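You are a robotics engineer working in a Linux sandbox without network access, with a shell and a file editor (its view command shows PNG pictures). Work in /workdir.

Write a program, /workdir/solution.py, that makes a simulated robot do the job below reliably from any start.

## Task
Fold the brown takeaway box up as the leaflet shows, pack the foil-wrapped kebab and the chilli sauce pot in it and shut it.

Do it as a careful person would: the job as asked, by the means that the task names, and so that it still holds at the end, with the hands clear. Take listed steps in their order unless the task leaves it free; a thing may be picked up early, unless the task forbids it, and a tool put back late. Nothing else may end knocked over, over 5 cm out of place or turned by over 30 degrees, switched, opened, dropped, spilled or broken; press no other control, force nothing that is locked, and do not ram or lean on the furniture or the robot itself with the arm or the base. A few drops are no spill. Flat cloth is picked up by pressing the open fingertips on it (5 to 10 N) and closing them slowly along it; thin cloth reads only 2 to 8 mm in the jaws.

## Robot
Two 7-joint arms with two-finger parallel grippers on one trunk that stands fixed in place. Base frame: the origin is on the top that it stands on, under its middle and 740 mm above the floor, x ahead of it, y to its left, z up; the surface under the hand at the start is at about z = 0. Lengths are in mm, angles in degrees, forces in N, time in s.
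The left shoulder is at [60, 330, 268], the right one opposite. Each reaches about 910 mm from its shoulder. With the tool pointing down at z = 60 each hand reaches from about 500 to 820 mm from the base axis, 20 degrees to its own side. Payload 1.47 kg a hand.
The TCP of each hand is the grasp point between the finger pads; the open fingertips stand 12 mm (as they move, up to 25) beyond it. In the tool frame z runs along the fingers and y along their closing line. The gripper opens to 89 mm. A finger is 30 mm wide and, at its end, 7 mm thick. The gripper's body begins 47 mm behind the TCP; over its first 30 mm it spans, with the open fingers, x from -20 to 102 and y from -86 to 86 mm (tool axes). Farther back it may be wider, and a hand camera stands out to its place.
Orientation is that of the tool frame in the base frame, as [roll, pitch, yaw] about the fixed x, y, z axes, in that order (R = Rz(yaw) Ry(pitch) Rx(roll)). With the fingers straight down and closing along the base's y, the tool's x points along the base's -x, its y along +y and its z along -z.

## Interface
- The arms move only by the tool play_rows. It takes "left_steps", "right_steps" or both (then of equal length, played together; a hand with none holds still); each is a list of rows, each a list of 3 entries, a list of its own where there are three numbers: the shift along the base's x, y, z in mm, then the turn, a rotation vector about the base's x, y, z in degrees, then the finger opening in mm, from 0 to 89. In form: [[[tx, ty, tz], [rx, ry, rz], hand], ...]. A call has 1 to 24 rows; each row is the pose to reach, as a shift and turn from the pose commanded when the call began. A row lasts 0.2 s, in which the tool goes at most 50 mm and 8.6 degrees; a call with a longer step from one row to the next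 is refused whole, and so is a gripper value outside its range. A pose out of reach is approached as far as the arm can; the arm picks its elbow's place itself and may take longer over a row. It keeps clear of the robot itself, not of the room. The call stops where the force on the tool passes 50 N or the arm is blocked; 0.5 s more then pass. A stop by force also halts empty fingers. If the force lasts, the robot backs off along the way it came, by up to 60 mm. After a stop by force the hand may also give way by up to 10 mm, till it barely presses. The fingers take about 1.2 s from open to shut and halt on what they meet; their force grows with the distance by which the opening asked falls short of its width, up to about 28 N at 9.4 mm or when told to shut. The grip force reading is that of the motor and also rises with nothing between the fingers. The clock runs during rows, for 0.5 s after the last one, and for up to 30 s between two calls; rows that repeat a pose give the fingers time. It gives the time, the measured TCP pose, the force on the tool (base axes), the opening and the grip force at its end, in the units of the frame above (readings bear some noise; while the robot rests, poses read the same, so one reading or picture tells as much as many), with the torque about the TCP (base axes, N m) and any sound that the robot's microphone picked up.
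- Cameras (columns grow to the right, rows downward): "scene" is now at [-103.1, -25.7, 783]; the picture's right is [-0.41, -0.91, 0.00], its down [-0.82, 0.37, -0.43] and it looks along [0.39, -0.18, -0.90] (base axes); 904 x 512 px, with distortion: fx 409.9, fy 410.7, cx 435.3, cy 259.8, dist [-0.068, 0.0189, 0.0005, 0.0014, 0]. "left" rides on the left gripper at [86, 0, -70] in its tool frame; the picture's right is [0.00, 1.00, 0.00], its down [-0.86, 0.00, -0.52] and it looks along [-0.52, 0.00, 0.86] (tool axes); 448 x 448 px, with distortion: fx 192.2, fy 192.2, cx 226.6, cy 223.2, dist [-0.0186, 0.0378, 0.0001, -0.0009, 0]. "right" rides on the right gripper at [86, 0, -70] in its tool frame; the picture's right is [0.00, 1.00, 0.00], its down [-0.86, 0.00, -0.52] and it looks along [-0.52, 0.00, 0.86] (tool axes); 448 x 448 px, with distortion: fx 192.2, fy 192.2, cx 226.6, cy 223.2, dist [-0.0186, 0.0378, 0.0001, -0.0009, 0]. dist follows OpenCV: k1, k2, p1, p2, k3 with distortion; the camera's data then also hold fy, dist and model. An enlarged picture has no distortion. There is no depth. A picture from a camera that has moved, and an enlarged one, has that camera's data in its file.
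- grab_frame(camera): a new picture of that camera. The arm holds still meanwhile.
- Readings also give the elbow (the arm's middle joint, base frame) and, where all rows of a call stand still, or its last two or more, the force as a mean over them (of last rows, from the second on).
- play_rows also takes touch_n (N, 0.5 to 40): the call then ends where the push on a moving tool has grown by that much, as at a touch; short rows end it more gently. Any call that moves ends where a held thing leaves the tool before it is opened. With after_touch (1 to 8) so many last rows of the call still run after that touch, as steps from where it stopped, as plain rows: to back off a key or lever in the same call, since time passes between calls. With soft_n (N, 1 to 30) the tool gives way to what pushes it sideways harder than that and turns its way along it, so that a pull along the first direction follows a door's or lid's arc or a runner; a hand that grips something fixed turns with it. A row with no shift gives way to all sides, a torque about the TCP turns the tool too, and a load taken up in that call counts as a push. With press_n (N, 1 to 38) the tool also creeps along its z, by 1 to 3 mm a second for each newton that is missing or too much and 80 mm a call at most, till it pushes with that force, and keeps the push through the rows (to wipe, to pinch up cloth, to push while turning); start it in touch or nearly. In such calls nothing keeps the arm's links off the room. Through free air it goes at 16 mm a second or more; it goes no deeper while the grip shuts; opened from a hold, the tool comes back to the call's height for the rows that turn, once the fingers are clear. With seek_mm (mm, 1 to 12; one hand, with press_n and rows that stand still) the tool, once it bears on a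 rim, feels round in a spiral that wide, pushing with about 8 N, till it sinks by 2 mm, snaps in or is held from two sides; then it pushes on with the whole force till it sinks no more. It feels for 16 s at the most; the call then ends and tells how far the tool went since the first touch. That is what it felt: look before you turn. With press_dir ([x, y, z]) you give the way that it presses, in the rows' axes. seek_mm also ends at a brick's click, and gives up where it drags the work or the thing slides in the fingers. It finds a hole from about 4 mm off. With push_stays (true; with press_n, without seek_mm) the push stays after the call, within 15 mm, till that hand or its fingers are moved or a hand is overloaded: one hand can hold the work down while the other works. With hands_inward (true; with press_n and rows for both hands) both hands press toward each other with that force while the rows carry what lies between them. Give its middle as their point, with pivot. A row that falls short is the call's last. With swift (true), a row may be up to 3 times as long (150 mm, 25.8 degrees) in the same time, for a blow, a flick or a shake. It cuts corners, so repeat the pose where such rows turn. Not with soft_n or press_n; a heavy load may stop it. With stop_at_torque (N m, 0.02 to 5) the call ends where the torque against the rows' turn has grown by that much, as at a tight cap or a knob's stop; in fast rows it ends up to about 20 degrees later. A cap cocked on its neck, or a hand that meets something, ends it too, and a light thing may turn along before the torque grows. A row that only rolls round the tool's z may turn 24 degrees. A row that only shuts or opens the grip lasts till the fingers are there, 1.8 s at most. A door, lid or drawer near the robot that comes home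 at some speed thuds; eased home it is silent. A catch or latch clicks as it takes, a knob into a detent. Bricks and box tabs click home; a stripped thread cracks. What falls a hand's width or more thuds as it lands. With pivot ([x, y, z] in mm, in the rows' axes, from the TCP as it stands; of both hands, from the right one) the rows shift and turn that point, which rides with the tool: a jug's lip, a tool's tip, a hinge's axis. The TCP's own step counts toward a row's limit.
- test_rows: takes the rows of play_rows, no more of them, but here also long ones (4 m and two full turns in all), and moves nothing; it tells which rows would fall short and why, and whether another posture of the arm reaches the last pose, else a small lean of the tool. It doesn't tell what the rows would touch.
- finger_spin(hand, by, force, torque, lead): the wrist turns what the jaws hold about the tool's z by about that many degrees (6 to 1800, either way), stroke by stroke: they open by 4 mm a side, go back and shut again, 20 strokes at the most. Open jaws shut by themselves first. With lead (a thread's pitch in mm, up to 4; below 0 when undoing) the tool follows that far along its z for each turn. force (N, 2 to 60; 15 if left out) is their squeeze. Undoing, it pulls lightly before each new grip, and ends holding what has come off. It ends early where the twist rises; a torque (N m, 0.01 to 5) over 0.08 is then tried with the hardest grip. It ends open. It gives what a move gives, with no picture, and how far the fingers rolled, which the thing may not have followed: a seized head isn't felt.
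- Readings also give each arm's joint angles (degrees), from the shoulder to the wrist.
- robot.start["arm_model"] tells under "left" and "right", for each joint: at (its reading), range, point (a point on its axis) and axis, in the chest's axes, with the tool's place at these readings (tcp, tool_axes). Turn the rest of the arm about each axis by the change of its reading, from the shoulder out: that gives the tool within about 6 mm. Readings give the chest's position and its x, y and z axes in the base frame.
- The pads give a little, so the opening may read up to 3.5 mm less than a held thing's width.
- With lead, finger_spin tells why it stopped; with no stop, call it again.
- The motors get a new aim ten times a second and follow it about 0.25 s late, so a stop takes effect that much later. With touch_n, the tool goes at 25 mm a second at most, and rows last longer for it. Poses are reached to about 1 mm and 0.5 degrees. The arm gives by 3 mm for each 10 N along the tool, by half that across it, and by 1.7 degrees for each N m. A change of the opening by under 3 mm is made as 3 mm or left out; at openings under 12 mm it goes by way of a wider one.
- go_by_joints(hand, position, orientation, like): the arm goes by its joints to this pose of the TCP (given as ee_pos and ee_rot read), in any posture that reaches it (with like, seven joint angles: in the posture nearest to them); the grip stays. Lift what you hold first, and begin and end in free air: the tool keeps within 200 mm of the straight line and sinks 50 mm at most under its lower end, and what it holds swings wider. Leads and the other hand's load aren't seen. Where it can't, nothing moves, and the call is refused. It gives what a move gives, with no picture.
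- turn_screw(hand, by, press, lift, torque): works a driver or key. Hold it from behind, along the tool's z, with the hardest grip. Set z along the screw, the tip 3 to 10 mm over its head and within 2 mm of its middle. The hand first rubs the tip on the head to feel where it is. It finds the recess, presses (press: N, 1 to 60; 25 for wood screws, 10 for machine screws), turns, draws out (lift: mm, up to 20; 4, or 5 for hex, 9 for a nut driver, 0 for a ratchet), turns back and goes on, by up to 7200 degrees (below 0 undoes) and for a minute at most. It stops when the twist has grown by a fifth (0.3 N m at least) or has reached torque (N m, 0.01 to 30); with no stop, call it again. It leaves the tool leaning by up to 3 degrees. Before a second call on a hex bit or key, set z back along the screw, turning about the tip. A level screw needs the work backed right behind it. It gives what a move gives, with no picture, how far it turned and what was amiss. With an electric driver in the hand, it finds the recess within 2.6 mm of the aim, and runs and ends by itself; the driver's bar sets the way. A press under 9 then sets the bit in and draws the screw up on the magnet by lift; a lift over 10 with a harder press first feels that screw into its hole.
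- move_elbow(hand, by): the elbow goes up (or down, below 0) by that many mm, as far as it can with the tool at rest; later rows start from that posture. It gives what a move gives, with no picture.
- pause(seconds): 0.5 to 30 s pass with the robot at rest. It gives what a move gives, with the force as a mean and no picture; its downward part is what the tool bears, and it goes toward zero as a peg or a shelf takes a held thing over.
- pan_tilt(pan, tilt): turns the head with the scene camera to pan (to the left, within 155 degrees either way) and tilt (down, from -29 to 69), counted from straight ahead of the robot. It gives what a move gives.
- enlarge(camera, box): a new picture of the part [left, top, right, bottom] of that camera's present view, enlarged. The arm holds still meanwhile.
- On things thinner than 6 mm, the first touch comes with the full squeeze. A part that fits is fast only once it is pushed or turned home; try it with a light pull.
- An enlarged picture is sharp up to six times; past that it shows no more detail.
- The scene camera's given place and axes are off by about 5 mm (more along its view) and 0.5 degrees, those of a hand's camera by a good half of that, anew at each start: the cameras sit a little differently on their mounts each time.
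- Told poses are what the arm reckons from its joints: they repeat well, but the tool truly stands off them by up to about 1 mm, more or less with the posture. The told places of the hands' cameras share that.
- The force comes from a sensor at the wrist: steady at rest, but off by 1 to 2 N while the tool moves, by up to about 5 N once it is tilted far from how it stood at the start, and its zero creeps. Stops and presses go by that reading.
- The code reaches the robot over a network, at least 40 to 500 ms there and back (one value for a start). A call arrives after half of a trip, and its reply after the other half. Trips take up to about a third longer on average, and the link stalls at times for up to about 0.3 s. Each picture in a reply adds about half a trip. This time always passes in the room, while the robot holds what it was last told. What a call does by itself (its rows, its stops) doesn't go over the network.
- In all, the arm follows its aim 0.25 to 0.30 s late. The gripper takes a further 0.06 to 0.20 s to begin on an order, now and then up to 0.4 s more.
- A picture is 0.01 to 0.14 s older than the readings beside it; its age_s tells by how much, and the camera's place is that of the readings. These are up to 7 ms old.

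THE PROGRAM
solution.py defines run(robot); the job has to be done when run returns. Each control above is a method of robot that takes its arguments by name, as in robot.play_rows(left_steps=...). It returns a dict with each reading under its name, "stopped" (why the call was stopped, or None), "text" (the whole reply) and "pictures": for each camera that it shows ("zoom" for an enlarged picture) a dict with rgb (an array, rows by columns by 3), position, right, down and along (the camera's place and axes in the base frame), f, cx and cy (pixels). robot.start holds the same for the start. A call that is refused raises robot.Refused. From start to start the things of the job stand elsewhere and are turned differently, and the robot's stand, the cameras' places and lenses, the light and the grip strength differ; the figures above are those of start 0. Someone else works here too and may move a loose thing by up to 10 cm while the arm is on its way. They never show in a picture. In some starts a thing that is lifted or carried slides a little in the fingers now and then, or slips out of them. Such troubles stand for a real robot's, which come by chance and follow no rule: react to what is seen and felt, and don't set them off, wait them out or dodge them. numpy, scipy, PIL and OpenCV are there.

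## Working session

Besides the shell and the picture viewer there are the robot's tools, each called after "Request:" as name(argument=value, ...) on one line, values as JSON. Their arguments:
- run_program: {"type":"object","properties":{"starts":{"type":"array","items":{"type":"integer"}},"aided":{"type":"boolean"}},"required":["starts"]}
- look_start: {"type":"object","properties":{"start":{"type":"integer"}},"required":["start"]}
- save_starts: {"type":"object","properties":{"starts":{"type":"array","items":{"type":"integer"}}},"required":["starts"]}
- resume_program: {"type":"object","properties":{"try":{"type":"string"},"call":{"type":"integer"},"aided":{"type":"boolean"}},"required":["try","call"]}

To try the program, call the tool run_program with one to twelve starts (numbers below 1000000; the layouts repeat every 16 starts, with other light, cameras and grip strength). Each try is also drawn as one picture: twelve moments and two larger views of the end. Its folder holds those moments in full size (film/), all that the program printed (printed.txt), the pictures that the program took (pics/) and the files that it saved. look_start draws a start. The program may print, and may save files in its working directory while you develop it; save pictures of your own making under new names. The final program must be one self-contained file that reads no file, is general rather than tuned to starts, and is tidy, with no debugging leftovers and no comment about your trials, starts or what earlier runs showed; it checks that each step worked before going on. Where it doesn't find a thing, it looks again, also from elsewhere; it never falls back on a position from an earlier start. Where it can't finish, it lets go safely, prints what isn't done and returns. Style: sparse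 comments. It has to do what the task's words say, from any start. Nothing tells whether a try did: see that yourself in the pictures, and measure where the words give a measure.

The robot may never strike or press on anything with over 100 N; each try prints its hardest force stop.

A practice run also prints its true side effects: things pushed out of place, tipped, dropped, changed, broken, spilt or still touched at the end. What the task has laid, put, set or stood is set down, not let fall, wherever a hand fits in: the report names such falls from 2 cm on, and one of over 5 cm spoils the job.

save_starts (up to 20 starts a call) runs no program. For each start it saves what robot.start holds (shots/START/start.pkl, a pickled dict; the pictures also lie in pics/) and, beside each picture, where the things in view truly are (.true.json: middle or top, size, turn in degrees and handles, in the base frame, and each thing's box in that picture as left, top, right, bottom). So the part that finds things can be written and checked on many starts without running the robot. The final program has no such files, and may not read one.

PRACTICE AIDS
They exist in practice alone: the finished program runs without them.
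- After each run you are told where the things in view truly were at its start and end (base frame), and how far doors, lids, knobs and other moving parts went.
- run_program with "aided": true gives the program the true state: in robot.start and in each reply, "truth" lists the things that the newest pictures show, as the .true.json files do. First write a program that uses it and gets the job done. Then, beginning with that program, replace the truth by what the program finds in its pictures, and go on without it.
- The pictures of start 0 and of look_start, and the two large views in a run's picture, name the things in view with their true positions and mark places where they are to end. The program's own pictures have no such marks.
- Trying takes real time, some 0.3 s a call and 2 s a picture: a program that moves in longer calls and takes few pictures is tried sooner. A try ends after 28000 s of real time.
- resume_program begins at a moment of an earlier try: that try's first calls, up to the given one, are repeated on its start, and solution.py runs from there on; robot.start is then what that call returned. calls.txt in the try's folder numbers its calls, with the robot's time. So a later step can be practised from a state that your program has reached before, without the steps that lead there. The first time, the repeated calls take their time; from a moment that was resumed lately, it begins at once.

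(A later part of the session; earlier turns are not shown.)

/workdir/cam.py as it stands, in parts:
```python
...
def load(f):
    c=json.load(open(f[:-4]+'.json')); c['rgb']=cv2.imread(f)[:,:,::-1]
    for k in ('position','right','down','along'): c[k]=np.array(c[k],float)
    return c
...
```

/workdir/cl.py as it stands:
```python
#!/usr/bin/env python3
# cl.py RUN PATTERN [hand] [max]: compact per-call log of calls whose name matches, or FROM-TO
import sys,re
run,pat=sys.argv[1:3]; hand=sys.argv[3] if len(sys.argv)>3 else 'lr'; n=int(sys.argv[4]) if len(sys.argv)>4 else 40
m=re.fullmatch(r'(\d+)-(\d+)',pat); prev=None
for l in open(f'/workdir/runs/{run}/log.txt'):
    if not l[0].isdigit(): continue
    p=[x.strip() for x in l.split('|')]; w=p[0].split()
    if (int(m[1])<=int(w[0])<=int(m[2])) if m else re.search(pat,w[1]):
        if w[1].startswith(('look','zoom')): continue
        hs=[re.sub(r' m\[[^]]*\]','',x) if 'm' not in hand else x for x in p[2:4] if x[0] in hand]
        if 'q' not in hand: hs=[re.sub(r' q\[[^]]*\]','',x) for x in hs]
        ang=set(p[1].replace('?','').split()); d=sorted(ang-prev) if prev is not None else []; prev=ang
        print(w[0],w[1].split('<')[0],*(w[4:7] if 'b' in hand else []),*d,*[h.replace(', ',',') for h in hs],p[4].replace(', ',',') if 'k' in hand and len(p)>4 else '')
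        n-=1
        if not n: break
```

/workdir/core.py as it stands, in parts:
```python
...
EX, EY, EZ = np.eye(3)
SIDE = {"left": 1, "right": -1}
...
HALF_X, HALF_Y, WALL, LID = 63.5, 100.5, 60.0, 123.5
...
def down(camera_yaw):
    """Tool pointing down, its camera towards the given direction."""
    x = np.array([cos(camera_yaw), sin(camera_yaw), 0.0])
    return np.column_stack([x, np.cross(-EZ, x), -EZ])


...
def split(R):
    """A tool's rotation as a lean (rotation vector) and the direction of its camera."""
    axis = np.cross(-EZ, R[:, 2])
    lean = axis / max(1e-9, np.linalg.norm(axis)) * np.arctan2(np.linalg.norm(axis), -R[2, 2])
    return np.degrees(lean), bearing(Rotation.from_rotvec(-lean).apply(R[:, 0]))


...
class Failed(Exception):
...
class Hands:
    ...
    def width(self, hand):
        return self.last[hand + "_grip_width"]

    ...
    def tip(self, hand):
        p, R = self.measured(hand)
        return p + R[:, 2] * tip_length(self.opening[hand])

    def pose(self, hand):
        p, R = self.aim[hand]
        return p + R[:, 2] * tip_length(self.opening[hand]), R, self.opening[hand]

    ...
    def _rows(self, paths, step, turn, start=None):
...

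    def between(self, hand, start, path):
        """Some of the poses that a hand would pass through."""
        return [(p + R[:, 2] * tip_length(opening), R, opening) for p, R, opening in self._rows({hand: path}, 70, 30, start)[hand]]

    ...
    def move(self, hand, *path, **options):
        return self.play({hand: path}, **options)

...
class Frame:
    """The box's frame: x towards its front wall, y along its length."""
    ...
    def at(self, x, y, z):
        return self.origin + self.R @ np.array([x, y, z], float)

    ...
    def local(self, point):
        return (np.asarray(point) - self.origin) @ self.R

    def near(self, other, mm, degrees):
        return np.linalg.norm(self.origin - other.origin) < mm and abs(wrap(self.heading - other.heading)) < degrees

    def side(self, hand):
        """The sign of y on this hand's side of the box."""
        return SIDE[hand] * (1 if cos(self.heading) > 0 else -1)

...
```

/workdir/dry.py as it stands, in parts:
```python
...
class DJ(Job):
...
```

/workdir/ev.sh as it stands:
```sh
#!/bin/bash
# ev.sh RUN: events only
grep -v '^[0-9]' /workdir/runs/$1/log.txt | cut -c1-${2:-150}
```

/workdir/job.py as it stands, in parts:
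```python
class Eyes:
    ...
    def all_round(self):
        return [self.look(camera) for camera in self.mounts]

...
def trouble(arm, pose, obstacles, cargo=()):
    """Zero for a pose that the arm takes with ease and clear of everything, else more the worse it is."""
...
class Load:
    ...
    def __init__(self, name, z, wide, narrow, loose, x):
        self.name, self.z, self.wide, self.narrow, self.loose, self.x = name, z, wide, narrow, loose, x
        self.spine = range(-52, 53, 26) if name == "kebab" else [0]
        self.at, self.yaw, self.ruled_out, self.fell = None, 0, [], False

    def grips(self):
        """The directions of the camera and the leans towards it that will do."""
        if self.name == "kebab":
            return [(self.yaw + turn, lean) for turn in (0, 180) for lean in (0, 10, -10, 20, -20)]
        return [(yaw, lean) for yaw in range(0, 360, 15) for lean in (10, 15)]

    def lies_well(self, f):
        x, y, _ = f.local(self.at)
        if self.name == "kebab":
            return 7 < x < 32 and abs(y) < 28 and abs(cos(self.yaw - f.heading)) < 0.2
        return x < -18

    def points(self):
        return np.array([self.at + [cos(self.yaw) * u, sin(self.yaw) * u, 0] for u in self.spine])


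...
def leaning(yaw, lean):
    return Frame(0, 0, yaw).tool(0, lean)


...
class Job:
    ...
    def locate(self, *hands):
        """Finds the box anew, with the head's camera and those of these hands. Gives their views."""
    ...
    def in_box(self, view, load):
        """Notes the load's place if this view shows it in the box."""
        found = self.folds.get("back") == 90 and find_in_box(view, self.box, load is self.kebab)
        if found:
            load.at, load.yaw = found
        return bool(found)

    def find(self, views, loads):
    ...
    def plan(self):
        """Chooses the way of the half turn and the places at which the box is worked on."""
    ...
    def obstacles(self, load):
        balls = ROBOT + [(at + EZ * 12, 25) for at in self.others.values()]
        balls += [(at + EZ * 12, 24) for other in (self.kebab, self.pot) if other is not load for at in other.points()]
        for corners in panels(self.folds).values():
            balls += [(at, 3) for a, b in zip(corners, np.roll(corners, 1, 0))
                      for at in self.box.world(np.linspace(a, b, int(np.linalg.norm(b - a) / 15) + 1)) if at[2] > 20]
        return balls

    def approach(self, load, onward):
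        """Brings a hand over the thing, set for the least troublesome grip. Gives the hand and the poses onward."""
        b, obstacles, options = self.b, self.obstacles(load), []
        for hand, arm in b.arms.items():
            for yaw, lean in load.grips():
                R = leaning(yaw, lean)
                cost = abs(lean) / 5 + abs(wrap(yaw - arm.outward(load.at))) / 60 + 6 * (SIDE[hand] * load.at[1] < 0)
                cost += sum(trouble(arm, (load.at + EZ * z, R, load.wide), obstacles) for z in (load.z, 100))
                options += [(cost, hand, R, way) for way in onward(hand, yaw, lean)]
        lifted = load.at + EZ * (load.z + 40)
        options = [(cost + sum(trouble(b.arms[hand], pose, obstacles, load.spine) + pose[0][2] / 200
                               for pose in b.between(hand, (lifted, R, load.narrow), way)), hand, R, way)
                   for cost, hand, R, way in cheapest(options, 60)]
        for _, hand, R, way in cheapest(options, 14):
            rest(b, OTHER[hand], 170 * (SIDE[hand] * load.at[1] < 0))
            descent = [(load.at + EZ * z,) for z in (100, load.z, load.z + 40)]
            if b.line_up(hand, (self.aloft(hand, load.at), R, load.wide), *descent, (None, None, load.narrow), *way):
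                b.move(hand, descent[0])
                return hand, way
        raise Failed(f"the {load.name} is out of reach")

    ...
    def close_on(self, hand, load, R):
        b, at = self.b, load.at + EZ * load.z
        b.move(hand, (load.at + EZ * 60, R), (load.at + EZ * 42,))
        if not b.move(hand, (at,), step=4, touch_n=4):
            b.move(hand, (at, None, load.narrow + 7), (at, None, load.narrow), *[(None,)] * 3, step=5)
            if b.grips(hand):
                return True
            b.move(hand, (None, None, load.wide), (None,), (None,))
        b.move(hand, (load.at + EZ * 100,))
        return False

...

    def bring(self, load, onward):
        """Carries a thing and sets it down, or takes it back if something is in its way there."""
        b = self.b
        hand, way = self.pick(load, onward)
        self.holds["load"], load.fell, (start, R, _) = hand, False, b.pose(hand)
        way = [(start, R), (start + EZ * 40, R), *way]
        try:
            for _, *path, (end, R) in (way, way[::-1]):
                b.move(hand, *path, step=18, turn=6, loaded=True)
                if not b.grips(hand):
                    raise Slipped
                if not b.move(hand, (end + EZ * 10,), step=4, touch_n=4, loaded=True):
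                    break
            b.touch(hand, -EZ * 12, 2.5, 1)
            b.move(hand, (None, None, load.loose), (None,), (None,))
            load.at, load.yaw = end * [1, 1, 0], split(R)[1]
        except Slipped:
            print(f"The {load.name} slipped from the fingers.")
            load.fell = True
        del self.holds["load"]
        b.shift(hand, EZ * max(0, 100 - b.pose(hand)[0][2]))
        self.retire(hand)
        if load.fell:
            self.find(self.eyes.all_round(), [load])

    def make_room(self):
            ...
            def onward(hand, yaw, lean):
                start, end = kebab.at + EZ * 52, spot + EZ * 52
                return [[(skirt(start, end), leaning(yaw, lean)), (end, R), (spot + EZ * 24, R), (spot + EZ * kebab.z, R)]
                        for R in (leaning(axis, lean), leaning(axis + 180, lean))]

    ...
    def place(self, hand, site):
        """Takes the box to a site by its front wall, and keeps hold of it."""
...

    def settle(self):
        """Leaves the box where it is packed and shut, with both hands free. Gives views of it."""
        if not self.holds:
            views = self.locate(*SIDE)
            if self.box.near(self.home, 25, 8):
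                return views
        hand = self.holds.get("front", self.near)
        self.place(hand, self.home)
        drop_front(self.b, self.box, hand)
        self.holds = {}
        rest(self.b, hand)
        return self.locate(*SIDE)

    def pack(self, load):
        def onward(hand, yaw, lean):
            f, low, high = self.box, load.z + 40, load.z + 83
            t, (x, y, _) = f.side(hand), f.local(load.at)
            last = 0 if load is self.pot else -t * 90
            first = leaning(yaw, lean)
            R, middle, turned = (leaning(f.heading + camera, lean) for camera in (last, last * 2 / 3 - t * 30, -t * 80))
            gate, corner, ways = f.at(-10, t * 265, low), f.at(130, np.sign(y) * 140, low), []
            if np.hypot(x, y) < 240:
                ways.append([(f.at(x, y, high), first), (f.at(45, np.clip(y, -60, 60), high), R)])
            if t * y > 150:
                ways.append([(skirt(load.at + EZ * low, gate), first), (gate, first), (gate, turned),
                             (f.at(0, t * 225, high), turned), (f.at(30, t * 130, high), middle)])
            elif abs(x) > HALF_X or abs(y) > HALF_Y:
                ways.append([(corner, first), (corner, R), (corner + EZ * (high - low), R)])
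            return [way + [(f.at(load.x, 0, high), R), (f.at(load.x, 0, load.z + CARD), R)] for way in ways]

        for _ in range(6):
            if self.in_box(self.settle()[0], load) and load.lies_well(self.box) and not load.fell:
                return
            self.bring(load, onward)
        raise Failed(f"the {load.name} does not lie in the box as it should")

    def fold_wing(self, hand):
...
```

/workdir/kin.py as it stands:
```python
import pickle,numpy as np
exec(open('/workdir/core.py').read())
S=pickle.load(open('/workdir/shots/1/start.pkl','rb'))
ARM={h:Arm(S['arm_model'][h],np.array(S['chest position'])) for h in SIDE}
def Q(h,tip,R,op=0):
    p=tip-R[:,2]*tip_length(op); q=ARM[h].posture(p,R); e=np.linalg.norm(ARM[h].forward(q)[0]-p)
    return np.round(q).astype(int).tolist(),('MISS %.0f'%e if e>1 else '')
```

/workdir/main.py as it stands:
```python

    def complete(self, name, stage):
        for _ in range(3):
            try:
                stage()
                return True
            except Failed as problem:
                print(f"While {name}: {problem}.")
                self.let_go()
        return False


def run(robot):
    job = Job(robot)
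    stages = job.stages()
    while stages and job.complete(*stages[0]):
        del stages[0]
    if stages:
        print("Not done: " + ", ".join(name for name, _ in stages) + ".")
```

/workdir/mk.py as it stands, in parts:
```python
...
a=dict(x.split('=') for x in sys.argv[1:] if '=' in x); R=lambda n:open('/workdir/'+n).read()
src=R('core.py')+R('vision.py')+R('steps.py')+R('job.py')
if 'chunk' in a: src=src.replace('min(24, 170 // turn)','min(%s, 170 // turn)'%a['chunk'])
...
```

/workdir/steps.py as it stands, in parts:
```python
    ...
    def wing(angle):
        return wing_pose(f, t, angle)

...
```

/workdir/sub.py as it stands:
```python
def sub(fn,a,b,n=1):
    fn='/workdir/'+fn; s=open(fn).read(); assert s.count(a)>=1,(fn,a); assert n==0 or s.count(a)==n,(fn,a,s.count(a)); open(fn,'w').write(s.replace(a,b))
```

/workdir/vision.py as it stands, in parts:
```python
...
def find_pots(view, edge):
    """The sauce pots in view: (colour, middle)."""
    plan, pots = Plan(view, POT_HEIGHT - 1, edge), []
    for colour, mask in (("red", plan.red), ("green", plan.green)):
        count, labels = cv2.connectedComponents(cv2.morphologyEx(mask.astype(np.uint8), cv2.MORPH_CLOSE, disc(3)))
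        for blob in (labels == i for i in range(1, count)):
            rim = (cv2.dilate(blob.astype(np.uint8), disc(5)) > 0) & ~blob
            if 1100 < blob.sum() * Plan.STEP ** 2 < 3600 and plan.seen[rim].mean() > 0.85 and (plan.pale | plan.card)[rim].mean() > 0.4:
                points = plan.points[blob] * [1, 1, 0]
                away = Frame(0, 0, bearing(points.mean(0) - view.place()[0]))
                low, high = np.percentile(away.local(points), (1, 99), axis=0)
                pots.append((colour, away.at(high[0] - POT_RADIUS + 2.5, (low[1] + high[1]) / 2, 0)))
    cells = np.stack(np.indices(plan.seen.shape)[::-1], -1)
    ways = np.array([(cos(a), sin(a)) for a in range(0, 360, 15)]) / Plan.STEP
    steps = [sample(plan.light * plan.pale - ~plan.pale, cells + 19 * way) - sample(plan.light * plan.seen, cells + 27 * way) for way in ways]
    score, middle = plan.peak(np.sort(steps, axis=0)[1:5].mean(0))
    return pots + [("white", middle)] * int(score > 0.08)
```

```bash
cd /workdir && ./ev.sh 063_start4 150 | head -24; ./cl.py 063_start4 250-330 lrkb 34 | sed 's/ f\[[^]]*\] y[^ ]* t[^ ]* / /; s/r \[-6[0-9],34[0-9],30[0-9]\] [^ ]* [^ ]* //; s/l \[-23[0-9],-34[0-9],30[0-9]\] [^ ]* [^ ]* //' | cut -c1-170
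```

```text
 #251 loc lr -0.0 0.0 0.1 > -0.0 0.1 0.2 [0.99]
 #257 spot chilli [ 0.1 -1.4] 
   [263] stopped in row 11 (left hand): the held thing left the tool
 #269 spot chilli [-1.8 -1.3] 
 #272 loc lr -0.0 -0.9 0.2 > -0.0 0.6 0.1 [0.92]
 #279 spot chilli [-6.1 -1.6] 
 #288 spot chilli [-1.9 13.3] 
 #294 spot chilli [-2.6 13.8] 
 #305 spot chilli [-1.  -1.3] 
 #311 spot chilli [-1.3 -1.6] 
 #322 spot chilli [-0.4 -0.6] 
 #328 spot chilli [-1.5 -1.3] 
 #339 spot chilli [-1.  -0.2] 
 #345 spot chilli [-1.5 -0.8] 
 #356 spot chilli [-1.  -0.3] 
!! 10 #356 the chilli sauce pot could not be picked up @ pick back=90? front=90? Lbackear=90? Lfrontear=90 Linner=91 Louter=90 Lwalltop=88 Rbackear=90
 #363 loc lr 11.8 8.3 -3.0 > 0.0 0.1 0.0 [0.93, 0.93, 0.93]
 #369 spot chilli [-1.8 -0.3] 
 #380 spot chilli [-0.9 -1.3] 
 #386 spot chilli [-1.6 -1.2] 
 #397 spot chilli [-0.9 -1. ] 
 #403 spot chilli [-0.8 -0.3] 
 #414 spot chilli [-2.  -1.1] 
 #420 spot chilli [-1.4 -0.5] 
252 grip 300.0 3.0 -180.0 l [-60,-342,300] f[-0.4,0.8,0.2] w64.0 c[187.0,456.0,14.0] y82.0 t0
253 swing 300.0 3.0 -180.0 l [40,-455,300] f[0.0,0.9,0.1] w64.0 c[187.0,456.0,14.0] y82.0 t0
254 line_up 300.0 3.0 -180.0 l [40,-455,300] f[0.0,0.9,0.1] w64.0 c[187.0,456.0,14.0] y82.0 t0
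255 approach 300.0 3.0 -180.0 l [113,-454,100] f[0.1,0.9,-0.1] w64.0 c[187.0,456.0,14.0] y82.0 t0
256 pick 300.0 3.0 -180.0 l [113,-454,100] f[-0.2,0.8,0.2] w64.0 c[187.0,456.0,14.0] y82.0 t0
258 close_on 300.0 3.0 -180.0 l [113,-451,42] f[-0.2,0.6,0.4] w64.0 c[187.0,456.0,14.0] y82.0 t0
259 close_on 300.0 3.0 -180.0 l [113,-451,9] f[-0.2,0.7,0.4] w64.0 c[187.0,456.0,14.0] y82.0 t0
260 close_on 300.0 3.0 -180.0 l [112,-451,12] f[0.1,0.9,0.2] w45.9 c[188.0,455.0,15.0] y82.0 t0
261 bring 300.3 3.0 -179.9 l [-9,-265,49] f[-0.1,0.8,-0.2] w45.9 r [-59,348,300] f[0.0,0.3,-0.1] w48.1 c[310.0,268.0,54.0] y57.0 t6
262 bring 300.3 3.0 -179.9 l [-9,-264,49] f[0.2,1.0,-0.6] w45.9 r [-59,348,300] f[0.1,0.4,-0.1] w48.1 c[309.0,266.0,55.0] y-63.0 t0
263 bring 300.3 2.0 -179.9 l [19,-167,92] f[-0.3,-0.1,-0.3] w42.9 r [-59,347,300] f[0.1,0.2,-0.1] w48.1 c[300.0,134.0,14.0] y50.0 t180
264 bring 300.3 2.0 -179.9 l [19,-167,101] f[-0.5,0.7,-0.1] w42.9 r [-59,347,300] f[0.1,0.3,0.0] w48.1 c[300.0,134.0,14.0] y50.0 t180
265 retire 300.2 2.0 -180.0 l [19,-167,300] f[-0.6,0.6,-0.1] w42.9 c[300.0,134.0,14.0] y50.0 t180
266 swing 300.0 2.0 -180.0 l [-61,-344,300] f[-0.4,0.7,0.1] w42.9 c[300.0,134.0,14.0] y50.0 t180
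273 swing 300.0 2.0 -180.0 l [-229,-344,300] f[-0.4,0.7,0.4] w42.9 c[300.0,134.0,14.0] y50.0 t180
274 grip 300.0 2.0 -180.0 c[300.0,134.0,14.0] y50.0 t180
275 swing 300.3 2.0 -179.9 r [1,-130,300] f[0.3,0.5,0.4] w64.0 c[300.0,134.0,14.0] y50.0 t180
276 line_up 300.3 2.0 -179.9 r [1,-130,300] f[0.3,0.5,0.4] w64.0 c[300.0,134.0,14.0] y50.0 t180
277 approach 300.3 2.0 -179.9 r [3,-130,100] f[-0.1,0.5,0.2] w64.0 c[300.0,134.0,14.0] y50.0 t180
278 pick 300.3 2.0 -179.9 r [3,-131,100] f[0.2,0.6,0.3] w64.0 c[300.0,134.0,14.0] y50.0 t180
280 close_on 300.4 6.8 -179.7 l [-231,-337,300] f[-0.2,0.7,0.2] w42.9 r [7,-126,44] f[0.6,1.3,3.7] w66.2 c[300.0,134.0,14.0] y50.0 t180
281 close_on 300.4 6.8 -179.7 l [-231,-337,300] f[-0.4,0.7,0.1] w42.9 r [5,-126,33] f[-0.5,1.5,4.5] w67.3 c[300.0,134.0,14.0] y50.0 t180
282 close_on 300.4 6.8 -179.7 l [-231,-337,300] f[-0.4,0.6,0.2] w42.9 r [7,-125,98] f[0.4,0.5,0.0] w63.6 c[300.0,134.0,14.0] y50.0 t180
283 retire 300.4 6.8 -179.7 l [-231,-337,300] f[-0.4,0.6,0.1] w42.9 r [7,-126,297] f[-0.1,0.4,0.2] w63.6 c[300.0,134.0,14.0] y50.0 t180
284 swing 300.4 6.8 -179.7 l [-231,-337,300] f[-0.3,0.6,0.0] w42.9 r [-58,352,299] f[-0.3,0.4,0.4] w63.6 c[300.0,134.0,14.0] y50.0 t180
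285 swing 300.4 6.8 -179.7 l [-63,-337,300] f[-0.3,0.6,0.1] w42.9 r [-58,352,299] f[-0.1,0.4,0.5] w63.6 c[300.0,134.0,14.0] y50.0 t180
289 swing 300.4 6.8 -179.7 l [-231,-337,300] f[-0.4,0.6,0.0] w42.9 r [-58,352,299] f[-0.1,0.6,0.4] w63.6 c[300.0,134.0,14.0] y50.0 t180
290 swing 300.4 6.8 -179.7 l [-231,-337,300] f[-0.6,0.6,0.1] w42.9 r [0,-140,300] f[0.1,0.8,0.1] w63.6 c[300.0,134.0,14.0] y50.0 t180
291 line_up 300.4 6.8 -179.7 l [-231,-337,300] f[-0.6,0.6,0.1] w42.9 r [0,-140,300] f[0.1,0.8,0.1] w63.6 c[300.0,134.0,14.0] y50.0 t180
292 approach 300.4 6.8 -179.7 l [-231,-337,300] f[-0.4,0.7,0.0] w42.9 r [3,-141,101] f[0.4,0.9,0.1] w63.6 c[300.0,134.0,14.0] y50.0 t180
293 pick 300.4 6.8 -179.7 l [-231,-337,300] f[-0.6,0.8,0.1] w42.9 r [2,-141,101] f[0.3,0.8,0.3] w63.6 c[300.0,134.0,14.0] y50.0 t180
295 close_on 300.4 6.8 -179.7 l [-231,-337,300] f[-0.5,0.7,0.0] w42.9 r [7,-145,51] f[3.9,0.5,11.9] w66.2 c[300.0,134.0,14.0] y50.0 t180
296 close_on 310.0 16.0 -178.3 Linner=91 l [-229,-323,300] f[-0.4,0.5,0.0] w42.9 r [10,-133,10] f[0.3,0.6,0.6] w63.6 c[300.0,149.0,14.0] y52.0 t180
297 close_on 310.0 16.0 -178.3 l [-229,-323,300] f[-0.9,0.7,0.1] w42.9 r [10,-134,13] f[0.4,0.1,0.2] w43.7 c[298.0,148.0,14.0] y52.0 t180
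```

```bash
cd /workdir && cat > tmp/x.py <<'EOF'
b.opening['left']=43.5; h='left'; t=f.side(h)
R,middle,turned=(leaning(f.heading+c,15) for c in (0,-t*30,-t*80))
b.move(h,(f.at(-10,t*265,49),turned),step=18,turn=6)
rows=b.between(h,b.pose(h),[(f.at(0,t*225,92),turned)])
pts=[(f.at(0,t*225,92),turned)]+[(f.at(30*k,t*(225-95*k),92),leaning(f.heading-t*(80-50*k),15)) for k in (.2,.4,.6,.8,1)]+[(f.at(-33,0,92),R)]
for p in pts:
    b.move(h,p,step=18,turn=6)
    c=b.truth['chilli sauce pot']
    print(np.round(f.local(b.tip(h))),np.round(np.array(c['centre'])-b.tip(h),1),c['tilt'],b.width(h),b.last[h+'_finger_force'],b.last['time_s'])
EOF
./mk.py run=062_start4 begin=10 exp=tmp/x.py at=262 watch=l
```

```text
resume at call 247
```

Request:
resume_program(try="063_start4", call=262, aided=true)

```text
start 4: the program ran to its end; ended at 700 s after 9 calls; force stops 0; side effects: none; picture: runs/064_start4/film.png
truly, at the start (base frame, mm): brown takeaway box middle [233.0, 170.0, 1.0], turned 65.0 degrees; foil-wrapped kebab middle [200.0, -164.0, 15.0], turned 83.0 degrees; brown takeaway box inside top [229.0, 171.0, 2.0], turned 65.0 degrees; chilli sauce pot middle [187.0, 456.0, 14.0], turned 82.0 degrees; brown takeaway box front wall middle [317.0, 130.0, 1.0], turned to 0.0 degrees (shut 90.0, open 0.0); brown takeaway box right front ear middle [370.0, 246.0, 1.0], turned to -0.0 degrees (shut 90.0, open 0.0); brown takeaway box left front ear middle [263.0, 16.0, 1.0], turned to -0.0 degrees (shut 90.0, open 0.0); pickle pot middle [85.0, 490.0, 14.0], turned 90.0 degrees; brown takeaway box right outer wall middle [288.0, 288.0, 1.0], turned to 0.0 degrees (shut 90.0, open 0.0); brown takeaway box right wall top middle [302.0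, 318.0, 1.0], turned to 0.0 degrees (shut 90.0, open 0.0); brown takeaway box left outer wall middle [177.0, 51.0, 1.0], turned to 0.0 degrees (shut 90.0, open 0.0); brown takeaway box right inner wall middle [315.0, 347.0, 1.0], turned to 0.0 degrees (shut 90.0, open 0.0); brown takeaway box left wall top middle [164.0, 22.0, 1.0], turned to 0.0 degrees (shut 90.0, open 0.0); garlic sauce pot middle [285.0, 490.0, 14.0], turned 90.0 degrees; brown takeaway box left inner wall middle [150.0, -7.0, 1.0], turned to 0.0 degrees (shut 90.0, open 0.0); brown takeaway box back wall middle [148.0, 209.0, 1.0], turned to -0.0 degrees (shut 90.0, open 0.0)
truly, at the end (base frame, mm): brown takeaway box middle [300.0, 3.0, 1.0], turned -90.0 degrees; foil-wrapped kebab middle [283.0, 1.0, 17.0], turned 90.0 degrees; chilli sauce pot middle [269.0, 382.0, 22.0], turned 111.0 degrees; brown takeaway box lid middle [362.0, 3.0, 123.0], turned to 0.3 degrees (shut 90.0, open 0.0); brown takeaway box back wall middle [363.0, 3.0, 31.0], turned to 90.4 degrees (shut 90.0, open 0.0); brown takeaway box tuck flap middle [361.0, 3.0, 213.0], turned to 0.7 degrees (shut 90.0, open 0.0); brown takeaway box right wall top middle [300.0, -96.0, 61.0], turned to 87.8 degrees (shut 90.0, open 0.0); brown takeaway box left wall top middle [300.0, 102.0, 61.0], turned to 87.7 degrees (shut 90.0, open 0.0); brown takeaway box right lid wing middle [362.0, -112.0, 126.0], turned to 1.2 degrees (shut 90.0, open 0.0); brown takeaway box left lid wing middle [361.0, 119.0, 126.0], turned to 1.2 degrees (shut 90.0, open 0.0); brown takeaway box front wall middle [236.0, 3.0, 31.0], turned to 89.7 degrees (shut 90.0, open 0.0); brown takeaway box right inner wall middle [300.0, -93.0, 32.0], turned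 to 92.2 degrees (shut 90.0, open 0.0); brown takeaway box left inner wall middle [300.0, 99.0, 32.0], turned to 91.6 degrees (shut 90.0, open 0.0); brown takeaway box right outer wall middle [300.0, -98.0, 31.0], turned to 89.6 degrees (shut 90.0, open 0.0); brown takeaway box left outer wall middle [300.0, 104.0, 31.0], turned to 89.6 degrees (shut 90.0, open 0.0); brown takeaway box right front ear middle [265.0, -96.0, 30.0], turned to 89.6 degrees (shut 90.0, open 0.0)
truly, parts that move: brown takeaway box front wall turns from 90 (shut) to 0 (open) degrees: 0 at the start, 0 to 89.7 on the way, 89.7 at the end; brown takeaway box right front ear turns from 90 (shut) to 0 (open) degrees: -0 at the start, -0 to 89.6 on the way, 89.6 at the end; brown takeaway box left front ear turns from 90 (shut) to 0 (open) degrees: -0 at the start, -0 to 89.6 on the way, 89.6 at the end; brown takeaway box right outer wall turns from 90 (shut) to 0 (open) degrees: 0 at the start, 0 to 89.6 on the way, 89.6 at the end; brown takeaway box right wall top turns from 90 (shut) to 0 (open) degrees: 0 at the start, 0 to 87.8 on the way, 87.8 at the end; brown takeaway box left outer wall turns from 90 (shut) to 0 (open) degrees: 0 at the start, 0 to 89.6 on the way, 89.6 at the end; brown takeaway box right inner wall turns from 90 (shut) to 0 (open) degrees: 0 at the start, 0 to 92.2 on the way, 92.2 at the end; brown takeaway box left wall top turns from 90 (shut) to 0 (open) degrees: 0 at the start, 0 to 87.7 on the way, 87.7 at the end
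[   0. -226.   92.] [-30.6 153.5 -70.2] 80 44.0 0.0 689.3
[   6. -207.   93.] [-25.  171.9 -70.7] 80 44.0 0.0 690.8
[  12. -188.   92.] [-18.9 191.2 -70.4] 80 44.0 0.0 692.3
[  18. -169.   92.] [-13.4 210.5 -70.3] 80 44.0 0.1 693.8
[  24. -149.   93.] [ -7.2 230.1 -70.5] 80 44.0 0.1 695.3
[  30. -131.   93.] [ -0.9 248.4 -70.6] 80 44.0 0.0 696.8
[-33.   0.  93.] [-64.6 379.2 -70.6] 80 44.0 0.0 699.6
```

```bash
cd /workdir && for r in 062_start4 063_start4 064_start4; do echo $r; grep -E "^[0-9]+ (close_on|bring|touch<bring|run)|held thing" runs/$r/log.txt | awk '{ if ($1 ~ /^\[/) printf "[%s] ", $5; else printf "%s:%s:%s ", $1, substr($2,1,2), $3 } END {print ""}' | cut -c1-900; done; sed -n '260,264p' runs/063_start4/calls.txt; sed -n '259,262p;296,299p' runs/062_start4/calls.txt;  sed -n '262,266p' runs/064_start4/calls.txt
```

```text
062_start4
24:cl:t68 25:cl:t70 26:cl:t73 27:br:t77 28:br:t82 29:br:t83 30:to:t86 31:br:t88 32:br:t89 [2] [2] 234:cl:t620 235:cl:t623 236:cl:t625 237:br:t631 238:br:t637 239:br:t641 240:to:t645 241:br:t646 242:br:t648 257:cl:t669 258:cl:t671 259:cl:t674 260:br:t679 261:br:t685 [10] 262:br:t687 263:br:t688 294:cl:t728 295:cl:t730 296:cl:t732 297:br:t738 298:br:t743 [13] 299:br:t746 300:br:t747 
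063_start4
258:cl:t670 259:cl:t673 260:cl:t675 261:br:t681 262:br:t687 [11] 263:br:t690 264:br:t691 280:cl:t716 281:cl:t718 282:cl:t720 295:cl:t744 296:cl:t747 297:cl:t750 298:cl:t752 299:cl:t753 312:cl:t775 313:cl:t778 314:cl:t780 315:cl:t781 316:cl:t783 329:cl:t806 330:cl:t808 331:cl:t810 332:cl:t812 333:cl:t814 346:cl:t834 347:cl:t837 348:cl:t839 349:cl:t841 350:cl:t842 370:cl:t870 371:cl:t873 372:cl:t875 373:cl:t876 374:cl:t878 387:cl:t902 388:cl:t905 389:cl:t907 390:cl:t908 391:cl:t910 404:cl:t934 405:cl:t937 406:cl:t939 407:cl:t940 408:cl:t942 421:cl:t964 422:cl:t966 423:cl:t968 424:cl:t970 425:cl:t972 438:cl:t995 439:cl:t997 440:cl:t1000 441:cl:t1001 442:cl:t1003 458:cl:t1027 459:cl:t1030 460:cl:t1032 461:cl:t1033 462:cl:t1035 475:cl:t1057 476:cl:t1060 477:cl:t1062 478:cl:t1063 479:cl:t1065 492:cl:t1087 493:cl:t1089 494:cl:t1092 495:cl:t1093 496:cl:t1095 509:cl:t1116 510:cl:t1119 511:cl:t112
064_start4
263:ru:t688 264:ru:t689 265:ru:t691 266:ru:t692 267:ru:t694 268:ru:t695 269:ru:t697 270:ru:t700 
260 675.4 s play_rows
261 681.1 s play_rows
262 686.8 s play_rows
263 689.8 s play_rows
264 690.9 s play_rows
259 673.5 s play_rows
260 679.2 s play_rows
261 684.7 s play_rows
262 687.3 s play_rows
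296 753.5 s grab_frame
297 754.1 s grab_frame
298 757.2 s go_by_joints
299 761.7 s play_rows
262 684.8 s play_rows
263 685.2 s grab_frame
264 687.6 s play_rows
265 689.3 s play_rows
266 690.8 s play_rows
```

```bash
cd /workdir
python3 - <<'EOF'
from sub import sub
sub('core.py','def between(self, hand, start, path):','def between(self, hand, start, path, step=70, turn=30):')
sub('core.py','self._rows({hand: path}, 70, 30, start)','self._rows({hand: path}, step, turn, start)')
sub('job.py','''            b.move(hand, (at, None, load.narrow + 7), (at, None, load.narrow), *[(None,)] * 3, step=5)
            if b.grips(hand):
                return True
''','''            for opening in np.arange(load.narrow, 23, -3.5):
                b.move(hand, (at, None, min(opening + 7, b.opening[hand])), (at, None, opening), *[(None,)] * 3, step=5)
                if b.grips(hand):
                    return True
''')
sub('job.py','''    def bring(self, load, onward):''','''    def skim(self, load, hand, path):
        """The path with the thing kept level, and just off the table wherever nothing stands near."""
        start, poses = self.b.pose(hand), []
        tilt = down(split(start[1])[1]).T @ start[1]
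        things = np.vstack([*self.others.values(), (self.pot if load is self.kebab else self.kebab).points()])
        for p, R, _ in self.b.between(hand, start, path, 22, 7):
            R = down(split(R)[1])
            room = min(np.linalg.norm((things - p - R[:, 0] * along)[:, :2], axis=1).min() for along in load.spine)
            poses.append((p - EZ * np.interp(room, (75, 110), (0, 30)) * (p[2] < load.z + 41), R @ tilt))
        return poses

    def bring(self, load, onward):''')
sub('job.py','''        way = [(start, R), (start + EZ * 40, R), *way]
        try:
            for _, *path, (end, R) in (way, way[::-1]):
                b.move(hand, *path, step=18, turn=6, loaded=True)
''','''        way = [(start, R), (start + EZ * 40, R), *way]
        try:
            for _, (above, _), *path, (end, R) in (way, way[::-1]):
                b.move(hand, (above,), step=18, loaded=True)
                b.move(hand, *self.skim(load, hand, path), loaded=True)
''')
sub('job.py','''                if not b.move(hand, (end + EZ * 10,), step=4''','''                if not b.move(hand, (end + EZ * 10, R), step=4''')
sub('job.py','(end, R), (spot + EZ * 24, R), (spot + EZ * kebab.z, R)]','(end, R), (spot + EZ * kebab.z, R)]')
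sub('job.py','''    def settle(self):
        """Leaves the box where it is packed and shut, with both hands free. Gives views of it."""
        if not self.holds:
            views = self.locate(*SIDE)
            if self.box.near(self.home, 25, 8):
                return views
        hand = self.holds.get("front", self.near)
        self.place(hand, self.home)
''','''    def settle(self, site):
        """Leaves the box at this site, with both hands free. Gives views of it."""
        if not self.holds:
            views = self.locate(*SIDE)
            if self.box.near(site, 20, 8):
                return views
        hand = self.holds.get("front", self.near)
        self.place(hand, site)
''')
sub('job.py','self.settle()\n','self.settle(self.home)\n',2)
sub('job.py','''        for _ in range(6):
            if self.in_box(self.settle()[0], load) and load.lies_well(self.box) and not load.fell:
                return
            self.bring(load, onward)
        raise Failed(f"the {load.name} does not lie in the box as it should")
''','''        site = self.home
        for _ in range(8):
            inside = self.in_box(self.settle(site)[0], load)
            if inside and (load.lies_well(self.box) and not load.fell or load.regrips > 1):
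                return
            load.regrips += inside
            x, y, _ = self.box.local(load.at)
            if not inside and abs(x) < 110 and HALF_Y < abs(y) < 180:
                # No hand fits in between the thing and the lid's wing.
                site = Frame(*self.box.at(0, y - np.sign(y) * 205, 0)[:2], 180)
            else:
                self.bring(load, onward)
        raise Failed(f"the {load.name} is not in the box")
''')
sub('job.py','self.at, self.yaw, self.ruled_out, self.fell = None, 0, [], False','self.at, self.yaw, self.ruled_out, self.fell, self.regrips = None, 0, [], False, 0')
sub('job.py','        return x < -18\n','        return x < -18 and abs(y) < 62\n')
sub('job.py','''(gate, turned),
                             (f.at(0, t * 225, high), turned), (f.at(30, t * 130, high), middle)])''','''(gate, turned),
                             *[(f.at(5, t * 200, z), turned) for z in (low, high)], (f.at(30, t * 130, high), middle)])''')
sub('vision.py','if 1100 < blob.sum()','if 800 < blob.sum()')
EOF
grep -n "def bring" -A32 job.py; python3 tmp/pk.py 2>&1 | head -12
```

```text
355:    def bring(self, load, onward):
356-        """Carries a thing and sets it down, or takes it back if something is in its way there."""
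357-        b = self.b
358-        hand, way = self.pick(load, onward)
359-        self.holds["load"], load.fell, (start, R, _) = hand, False, b.pose(hand)
360-        way = [(start, R), (start + EZ * 40, R), *way]
361-        try:
362-            for _, (above, _), *path, (end, R) in (way, way[::-1]):
363-                b.move(hand, (above,), step=18, loaded=True)
364-                b.move(hand, *self.skim(load, hand, path), loaded=True)
365-                if not b.grips(hand):
366-                    raise Slipped
367-                if not b.move(hand, (end + EZ * 10, R), step=4, touch_n=4, loaded=True):
368-                    break
369-            b.touch(hand, -EZ * 12, 2.5, 1)
370-            b.move(hand, (None, None, load.loose), (None,), (None,))
371-            load.at, load.yaw = end * [1, 1, 0], split(R)[1]
372-        except Slipped:
373-            print(f"The {load.name} slipped from the fingers.")
374-            load.fell = True
375-        del self.holds["load"]
376-        b.shift(hand, EZ * max(0, 100 - b.pose(hand)[0][2]))
377-        self.retire(hand)
378-        if load.fell:
379-            self.find(self.eyes.all_round(), [load])
380-
381-    def make_room(self):
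382-        """Moves the kebab if it lies where the blank will sweep."""
383-        kebab = self.kebab
384-        for _ in range(4):
385-            views = [self.eyes.look("scene"), *self.locate(*SIDE)]
386-            self.spot(views, [self.pot])
387-            self.find(views, [kebab])
0 p [267, -139] y0: r cam 30 lean 15 n5 pick gap 18 way gap -13@52/53 b9 J4 149 J6 21 J7 114 1.9s
8 p [129, -185] y0: r cam -165 lean 15 n5 pick gap 30 way gap -13@28/29 b9 J4 149 J6 21 J7 114 1.6s
9 p [142, -165] y0: r cam 180 lean 15 n5 pick gap 30 way gap -13@25/26 b9 J4 149 J6 21 J7 114 1.6s
12 p [136, -241] y0: r cam -30 lean 15 n5 pick gap 20 way gap -13@58/59 b9 J4 149 J6 21 J7 114 2.1s
1 p [87, -470] y0: l cam 45 lean 15 n8 pick gap 21 way gap -13@67/68 b9 J4 168 J6 24 J7 109 3.8s
11 p [79, -618] y0: l cam 75 lean 15 n8 pick gap 89 way gap -13@77/78 b9 J4 169 J6 24 J7 109 4.1s
14 p [19, -558] y0: l cam 75 lean 15 n8 pick gap 32 way gap -13@73/74 b9 J4 169 J6 24 J7 109 3.9s
13 p [107, -558] y0: l cam 30 lean 10 n8 pick gap 54 way gap -6@69/70 b9 J4 172 J6 24 J7 117 3.7s
0 k [84, 431] y-158: r cam -158 lean 20 n8 pick gap 22 way gap -6@75/76 b2 J4 171 J6 11 J7 168 1.0s
8 k [15, 416] y137: r cam -43 lean 0 n8 pick gap 16 way gap -1@53/54 b2 J4 172 J6 24 J7 108 1.0s
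12 k [111, 506] y73: r cam 73 lean 0 n8 pick gap 7 way gap -1@47/48 b2 J4 174 J6 25 J7 150 1.2s
6 k [60, 253] y29: l cam 29 lean 0 n5 pick gap 58 way gap -1@42/43 b5 J4 144 J6 28 J7 118 0.6s
```

```bash
cd /workdir && python3 - <<'EOF'
from sub import sub
sub('job.py','''        things = np.vstack([*self.others.values(), (self.pot if load is self.kebab else self.kebab).points()])
''','''        things = np.array([at for at, _ in self.obstacles(load) if at[2] < 70])
''')
sub('job.py','''            poses.append((p - EZ * np.interp(room, (75, 110), (0, 30)) * (p[2] < load.z + 41), R @ tilt))
''','''            if p[2] < load.z + 41:
                p[2] = load.z + np.interp(room, (75, 110), (40, 10))
            poses.append((p, R @ tilt))
''')
sub('job.py','''            for _, (above, _), *path, (end, R) in (way, way[::-1]):
                b.move(hand, (above,), step=18, loaded=True)
''','''            for _, *path, (end, R) in (way, way[::-1]):
''')
EOF
python3 dry.py 8,1,12 11 2>&1 | tail -30; ./mk.py run=062_start4 begin=10
```

```text
LAYOUT 8
   kebab right -43 lean 10 cost 0 to [285.0, -458.0, 12.0]
   right turn [295. -80.] gap 18 {'left': [345.0, -75.0], 'right': [345.0, -75.0]} [300. -27.]
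   kebab right 0 lean 0 cost 2 to [283.0, -27.0, 14.0]
   chill right -165 lean 15 cost 2 to [333.0, -27.0, 11.0]
LAYOUT 1
   kebab right -64 lean 10 cost 0 to [302.0, -312.0, 12.0]
   left turn [295.  10.] gap 108 {'left': [345.0, -30.0], 'right': [345.0, 30.0]} [300.   3.]
   kebab left -30 lean 0 cost 0 to [283.0, 3.0, 14.0]
   chill left 45 lean 15 cost 2 to [333.0, 3.0, 11.0]
LAYOUT 12
   right turn [295. -80.] gap 16 {'left': [345.0, -75.0], 'right': [345.0, -75.0]} [300. -27.]
   kebab right 73 lean 0 cost 7 to [283.0, -27.0, 14.0]
   chill right -30 lean 15 cost 4 to [333.0, -27.0, 11.0]
resume at call 247
```

```bash
cd /workdir && cat > tmp/pk2.py <<'EOF'
exec(open('/workdir/dry.py').read().split("if __name__")[0])
_c=cheapest
def one(n,what,at=None,yaw=0):
    global cheapest
    j=DJ(n); j.b.stage=9; j.plan(); j.box=j.home; j.folds={'front':90,'back':90,**{(k,t):90 for k in('front ear','back ear','side','inner') for t in(-1,1)}}
    l=j.pot if what=='p' else j.kebab
    if what=='p': j.kebab.at=j.box.at(17,0,0); j.kebab.yaw=90
    if at is not None: l.at=np.array([*at,0.]); l.yaw=yaw
    class Done(Exception): pass
    def ch(o,count=None):
        if count==14:
            for h in SIDE:
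                c=[x for x in _c(o) if x[1]==h]
                if c:
                    cost,_,R,way=c[0]; obs=j.obstacles(l)
                    print(n,what,h,'%.0f cam %.0f'%(cost,split(R)[1]),[int(round(trouble(j.b.arms[h],p,obs,l.spine))) for p in j.b.between(h,(l.at+EZ*(l.z+40),R,l.narrow),way)])
            raise Done
        return _c(o,count)
    cheapest=ch; j.in_box=lambda v,l:False
    try: j.pack(l)
    except Done: pass
    cheapest=_c
one(1,'k',(302,-312),120); one(1,'k',(280,-330),90); one(12,'p'); one(8,'p'); one(0,'p')
EOF
python3 tmp/pk2.py
```

```text
1 k left 48 cam -60 [0, 0, 0, 0, 0, 2, 2, 4, 3, 4, 24]
1 k right 54 cam 120 [1, 0, 0, 1, 0, 3, 4, 4, 3, 4, 24]
1 k left 49 cam -90 [0, 1, 0, 0, 0, 2, 2, 4, 3, 4, 24]
1 k right 75 cam 90 [0, 0, 0, 1, 0, 3, 4, 4, 3, 4, 45]
12 p left 180 cam -30 [0, 5, 4, 3, 3, 4, 2, 29, 3, 3, 0, 3, 4, 1, 7, 4, 51]
12 p right 90 cam -30 [0, 2, 0, 0, 0, 0, 0, 0, 0, 0, 0, 3, 4, 0, 7, 4, 51]
8 p left 118 cam -15 [2, 4, 6, 6, 9, 9, 6, 3, 0, 7, 4, 51]
8 p right 84 cam -165 [0, 0, 0, 3, 4, 0, 7, 4, 51]
0 p left 393 cam -45 [17, 2, 6, 9, 14, 20, 31, 60, 38, 17, 4, 0, 25, 10, 35]
0 p right 88 cam 30 [0, 0, 0, 0, 0, 0, 0, 0, 0, 3, 4, 0, 7, 4, 51]
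```

```bash
cd /workdir && python3 - <<'EOF'
from sub import sub
sub('job.py','+ 6 * (SIDE[hand] * load.at[1] < 0)\n','+ max(0, -SIDE[hand] * load.at[1]) / 10\n')
EOF
python3 dry.py 8,1,12,7,11 11 2>&1 | grep -v turn | tail -30; ./mk.py run=062_start4 begin=10
```

```text
LAYOUT 8
   kebab right -43 lean 10 cost 0 to [285.0, -458.0, 12.0]
   kebab right 0 lean 0 cost 2 to [283.0, -27.0, 14.0]
   chill right -165 lean 15 cost 2 to [333.0, -27.0, 11.0]
LAYOUT 1
   kebab right -64 lean 10 cost 0 to [302.0, -312.0, 12.0]
   kebab right -30 lean -0 cost 4 to [283.0, 3.0, 14.0]
   chill left 45 lean 15 cost 2 to [333.0, 3.0, 11.0]
LAYOUT 12
   kebab right 73 lean 0 cost 7 to [283.0, -27.0, 14.0]
   chill right -30 lean 15 cost 4 to [333.0, -27.0, 11.0]
LAYOUT 7
   kebab left -18 lean 20 cost 32 to [302.0, -312.0, 12.0]
   kebab right -30 lean 0 cost 4 to [283.0, 3.0, 14.0]
   chill left 75 lean 15 cost 0 to [333.0, 3.0, 11.0]
      1 line_up l | J4min 39
      1 bring l | J4min 27
LAYOUT 11
   kebab left 54 lean 10 cost 3 to [302.0, -312.0, 12.0]
   kebab right -30 lean 0 cost 4 to [283.0, 3.0, 14.0]
   chill left 75 lean 15 cost 0 to [333.0, 3.0, 11.0]
      10 line_up l | y 745
      10 approach l | y 745
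      10 close_on l | y 746
      10 bring l | y 746
resume at call 247
```

Request:
resume_program(try="062_start4", call=247, aided=true)

```text
start 4: the program ran to its end; ended at 939 s after 117 calls; force stops 0; side effects: none; picture: runs/065_start4/film.png
truly, at the start (base frame, mm): brown takeaway box middle [233.0, 170.0, 1.0], turned 65.0 degrees; foil-wrapped kebab middle [200.0, -164.0, 15.0], turned 83.0 degrees; brown takeaway box inside top [229.0, 171.0, 2.0], turned 65.0 degrees; chilli sauce pot middle [187.0, 456.0, 14.0], turned 82.0 degrees; brown takeaway box front wall middle [317.0, 130.0, 1.0], turned to 0.0 degrees (shut 90.0, open 0.0); brown takeaway box right front ear middle [370.0, 246.0, 1.0], turned to -0.0 degrees (shut 90.0, open 0.0); brown takeaway box left front ear middle [263.0, 16.0, 1.0], turned to -0.0 degrees (shut 90.0, open 0.0); pickle pot middle [85.0, 490.0, 14.0], turned 90.0 degrees; brown takeaway box right outer wall middle [288.0, 288.0, 1.0], turned to 0.0 degrees (shut 90.0, open 0.0); brown takeaway box right wall top middle [302.0, 318.0, 1.0], turned to 0.0 degrees (shut 90.0, open 0.0); brown takeaway box left outer wall middle [177.0, 51.0, 1.0], turned to 0.0 degrees (shut 90.0, open 0.0); brown takeaway box right inner wall middle [315.0, 347.0, 1.0], turned to 0.0 degrees (shut 90.0, open 0.0); brown takeaway box left wall top middle [164.0, 22.0, 1.0], turned to 0.0 degrees (shut 90.0, open 0.0); garlic sauce pot middle [285.0, 490.0, 14.0], turned 90.0 degrees; brown takeaway box left inner wall middle [150.0, -7.0, 1.0], turned to 0.0 degrees (shut 90.0, open 0.0); brown takeaway box back wall middle [148.0, 209.0, 1.0], turned to -0.0 degrees (shut 90.0, open 0.0)
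truly, at the end (base frame, mm): brown takeaway box middle [297.0, 1.0, 1.0], turned -90.0 degrees; garlic sauce pot middle [285.0, 490.0, 14.0], turned 90.0 degrees; brown takeaway box right wall top middle [296.0, -98.0, 61.0], turned to 87.5 degrees (shut 90.0, open 0.0); brown takeaway box left wall top middle [298.0, 100.0, 61.0], turned to 87.9 degrees (shut 90.0, open 0.0); brown takeaway box right outer wall middle [296.0, -100.0, 31.0], turned to 89.6 degrees (shut 90.0, open 0.0); brown takeaway box right lid wing middle [295.0, -90.0, 36.0], turned to 92.6 degrees (shut 90.0, open 0.0); brown takeaway box right inner wall middle [296.0, -95.0, 32.0], turned to 91.8 degrees (shut 90.0, open 0.0); brown takeaway box left outer wall middle [298.0, 102.0, 31.0], turned to 89.6 degrees (shut 90.0, open 0.0); brown takeaway box left lid wing middle [296.0, 92.0, 36.0], turned to 93.5 degrees (shut 90.0, open 0.0); brown takeaway box left inner wall middle [298.0, 97.0, 32.0], turned to 91.4 degrees (shut 90.0, open 0.0); brown takeaway box right front ear middle [261.0, -97.0, 30.0], turned to 89.6 degrees (shut 90.0, open 0.0); brown takeaway box left front ear middle [262.0, 100.0, 30.0], turned to 89.6 degrees (shut 90.0, open 0.0); brown takeaway box lid middle [297.0, 1.0, 59.0], turned to 90.9 degrees (shut 90.0, open 0.0); pickle pot middle [85.0, 490.0, 14.0], turned 90.0 degrees; brown takeaway box back wall middle [360.0, 1.0, 31.0], turned to 91.0 degrees (shut 90.0, open 0.0)
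truly, parts that move: brown takeaway box front wall turns from 90 (shut) to 0 (open) degrees: 0 at the start, 0 to 89.8 on the way, 89.4 at the end; brown takeaway box right front ear turns from 90 (shut) to 0 (open) degrees: -0 at the start, -0 to 89.6 on the way, 89.6 at the end; brown takeaway box left front ear turns from 90 (shut) to 0 (open) degrees: -0 at the start, -0 to 89.6 on the way, 89.6 at the end; brown takeaway box right outer wall turns from 90 (shut) to 0 (open) degrees: 0 at the start, 0 to 89.6 on the way, 89.6 at the end; brown takeaway box right wall top turns from 90 (shut) to 0 (open) degrees: 0 at the start, 0 to 87.8 on the way, 87.5 at the end; brown takeaway box left outer wall turns from 90 (shut) to 0 (open) degrees: 0 at the start, 0 to 90.4 on the way, 89.6 at the end; brown takeaway box right inner wall turns from 90 (shut) to 0 (open) degrees: 0 at the start, 0 to 92.2 on the way, 91.8 at the end; brown takeaway box left wall top turns from 90 (shut) to 0 (open) degrees: 0 at the start, 0 to 87.9 on the way, 87.9 at the end
The chilli sauce pot slipped from the fingers.
DONE #364 t937
```

```bash
cd /workdir && ./ev.sh 065_start4 130 | head -12; grep -E "^[0-9]+ (close_on|bring|touch<bring)|held thing" runs/065_start4/log.txt | awk -F'|' '{ split($1,a," "); if (a[1] ~ /^\[/) printf "[%s]\n", a[5]; else { n=index($5," c["); print a[1], substr(a[2],1,5), a[3], substr($3,1,22), substr($4,1,22), substr($5,n) } }' | head -30
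```

```text
 #251 loc lr -0.0 0.0 0.1 > 0.0 0.1 0.2 [0.98]
 #257 spot chilli [-0.9 -2.4] 
   [261] stopped in row 11 (left hand): the held thing left the tool
 #266 spot chilli [-0.3 -1.5] 
 #269 loc lr 0.0 0.1 0.2 > 0.1 0.1 0.2 [0.98]
 #275 spot chilli [-0.5 -1.6] 
 #290 loc lr 0.4 0.1 -0.1 > -0.1 0.1 -0.3 [0.99]
 #290 inbox [-36.  -0.] chilli [ 2.1 -0.7] 
== 10 #290 t735 elbow 2 back=89? front=90? Lbackear=90? Lfrontear=90 Linner=92 Louter=90 Lwalltop=88 Rbackear=90? Rfrontear=90? Ri
 #293 loc lr -0.1 0.1 -0.3 > -0.1 0.0 -0.3 [0.98]
 #306 loc r -1.1 0.0 -0.1 > -0.2 0.1 0.0 [0.98]
  likeness [-1716.0, -1433.0]
258 close t671  l [114, -450, 42] f[-  r [-60, 348, 300] f[0  c[187.0, 456.0, 14.0] y82.0 t0
259 close t673  l [114, -451, 9] f[0.  r [-60, 348, 300] f[0  c[187.0, 456.0, 14.0] y82.0 t0
260 close t676  l [113, -451, 12] f[-  r [-60, 348, 300] f[-  c[189.0, 456.0, 15.0] y82.0 t0
[11]
261 bring t679  l [-10, -390, 29] f[0  r [-60, 348, 300] f[0  c[283.0, 385.0, 14.0] y73.0 t0
262 bring t680  l [-10, -391, 100] f[  r [-60, 348, 300] f[0  c[283.0, 385.0, 14.0] y73.0 t0
276 close t700  l [18, -380, 42] f[-0  r [-60, 348, 300] f[0  c[283.0, 385.0, 14.0] y73.0 t0
277 close t702  l [18, -381, 9] f[-0.  r [-60, 348, 300] f[0  c[283.0, 385.0, 14.0] y73.0 t0
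278 close t705  l [17, -382, 12] f[-0  r [-60, 348, 300] f[0  c[283.0, 384.0, 15.0] y73.0 t0
279 bring t709  l [-9, -265, 19] f[-0  r [-59, 348, 300] f[0  c[309.0, 268.0, 25.0] y13.0 t0
280 bring t714  l [6, -200, 71] f[-0.  r [-59, 348, 300] f[0  c[295.0, 203.0, 77.0] y-57.0 t0
281 bring t718  l [-33, -1, 92] f[-0.  r [-60, 348, 300] f[0  c[334.0, 3.0, 99.0] y-137.0 t0
282 bring t722  l [-33, 0, 21] f[-0.4  r [-60, 348, 300] f[0  c[334.0, 3.0, 26.0] y-141.0 t0
283 touch t726  l [-33, -1, 10] f[0.0  r [-60, 348, 300] f[0  c[334.0, 4.0, 16.0] y-141.0 t0
284 bring t727  l [-33, -1, 8] f[0.1,  r [-60, 348, 300] f[0  c[334.0, 4.0, 16.0] y-141.0 t0
285 bring t729  l [-32, 0, 100] f[-0.  r [-58, 348, 300] f[0  c[334.0, 4.0, 16.0] y-141.0 t0
```

```bash
cd /workdir && cat > tmp/x.py <<'EOF'
j.find(j.eyes.all_round(),[j.pot])
j.pack(j.pot)
print(b.n,b.truth['chilli sauce pot'])
j.settle(j.home)
EOF
./mk.py run=062_start4 begin=10 exp=tmp/x.py at=266 watch=l
```

```text
resume at call 247
```

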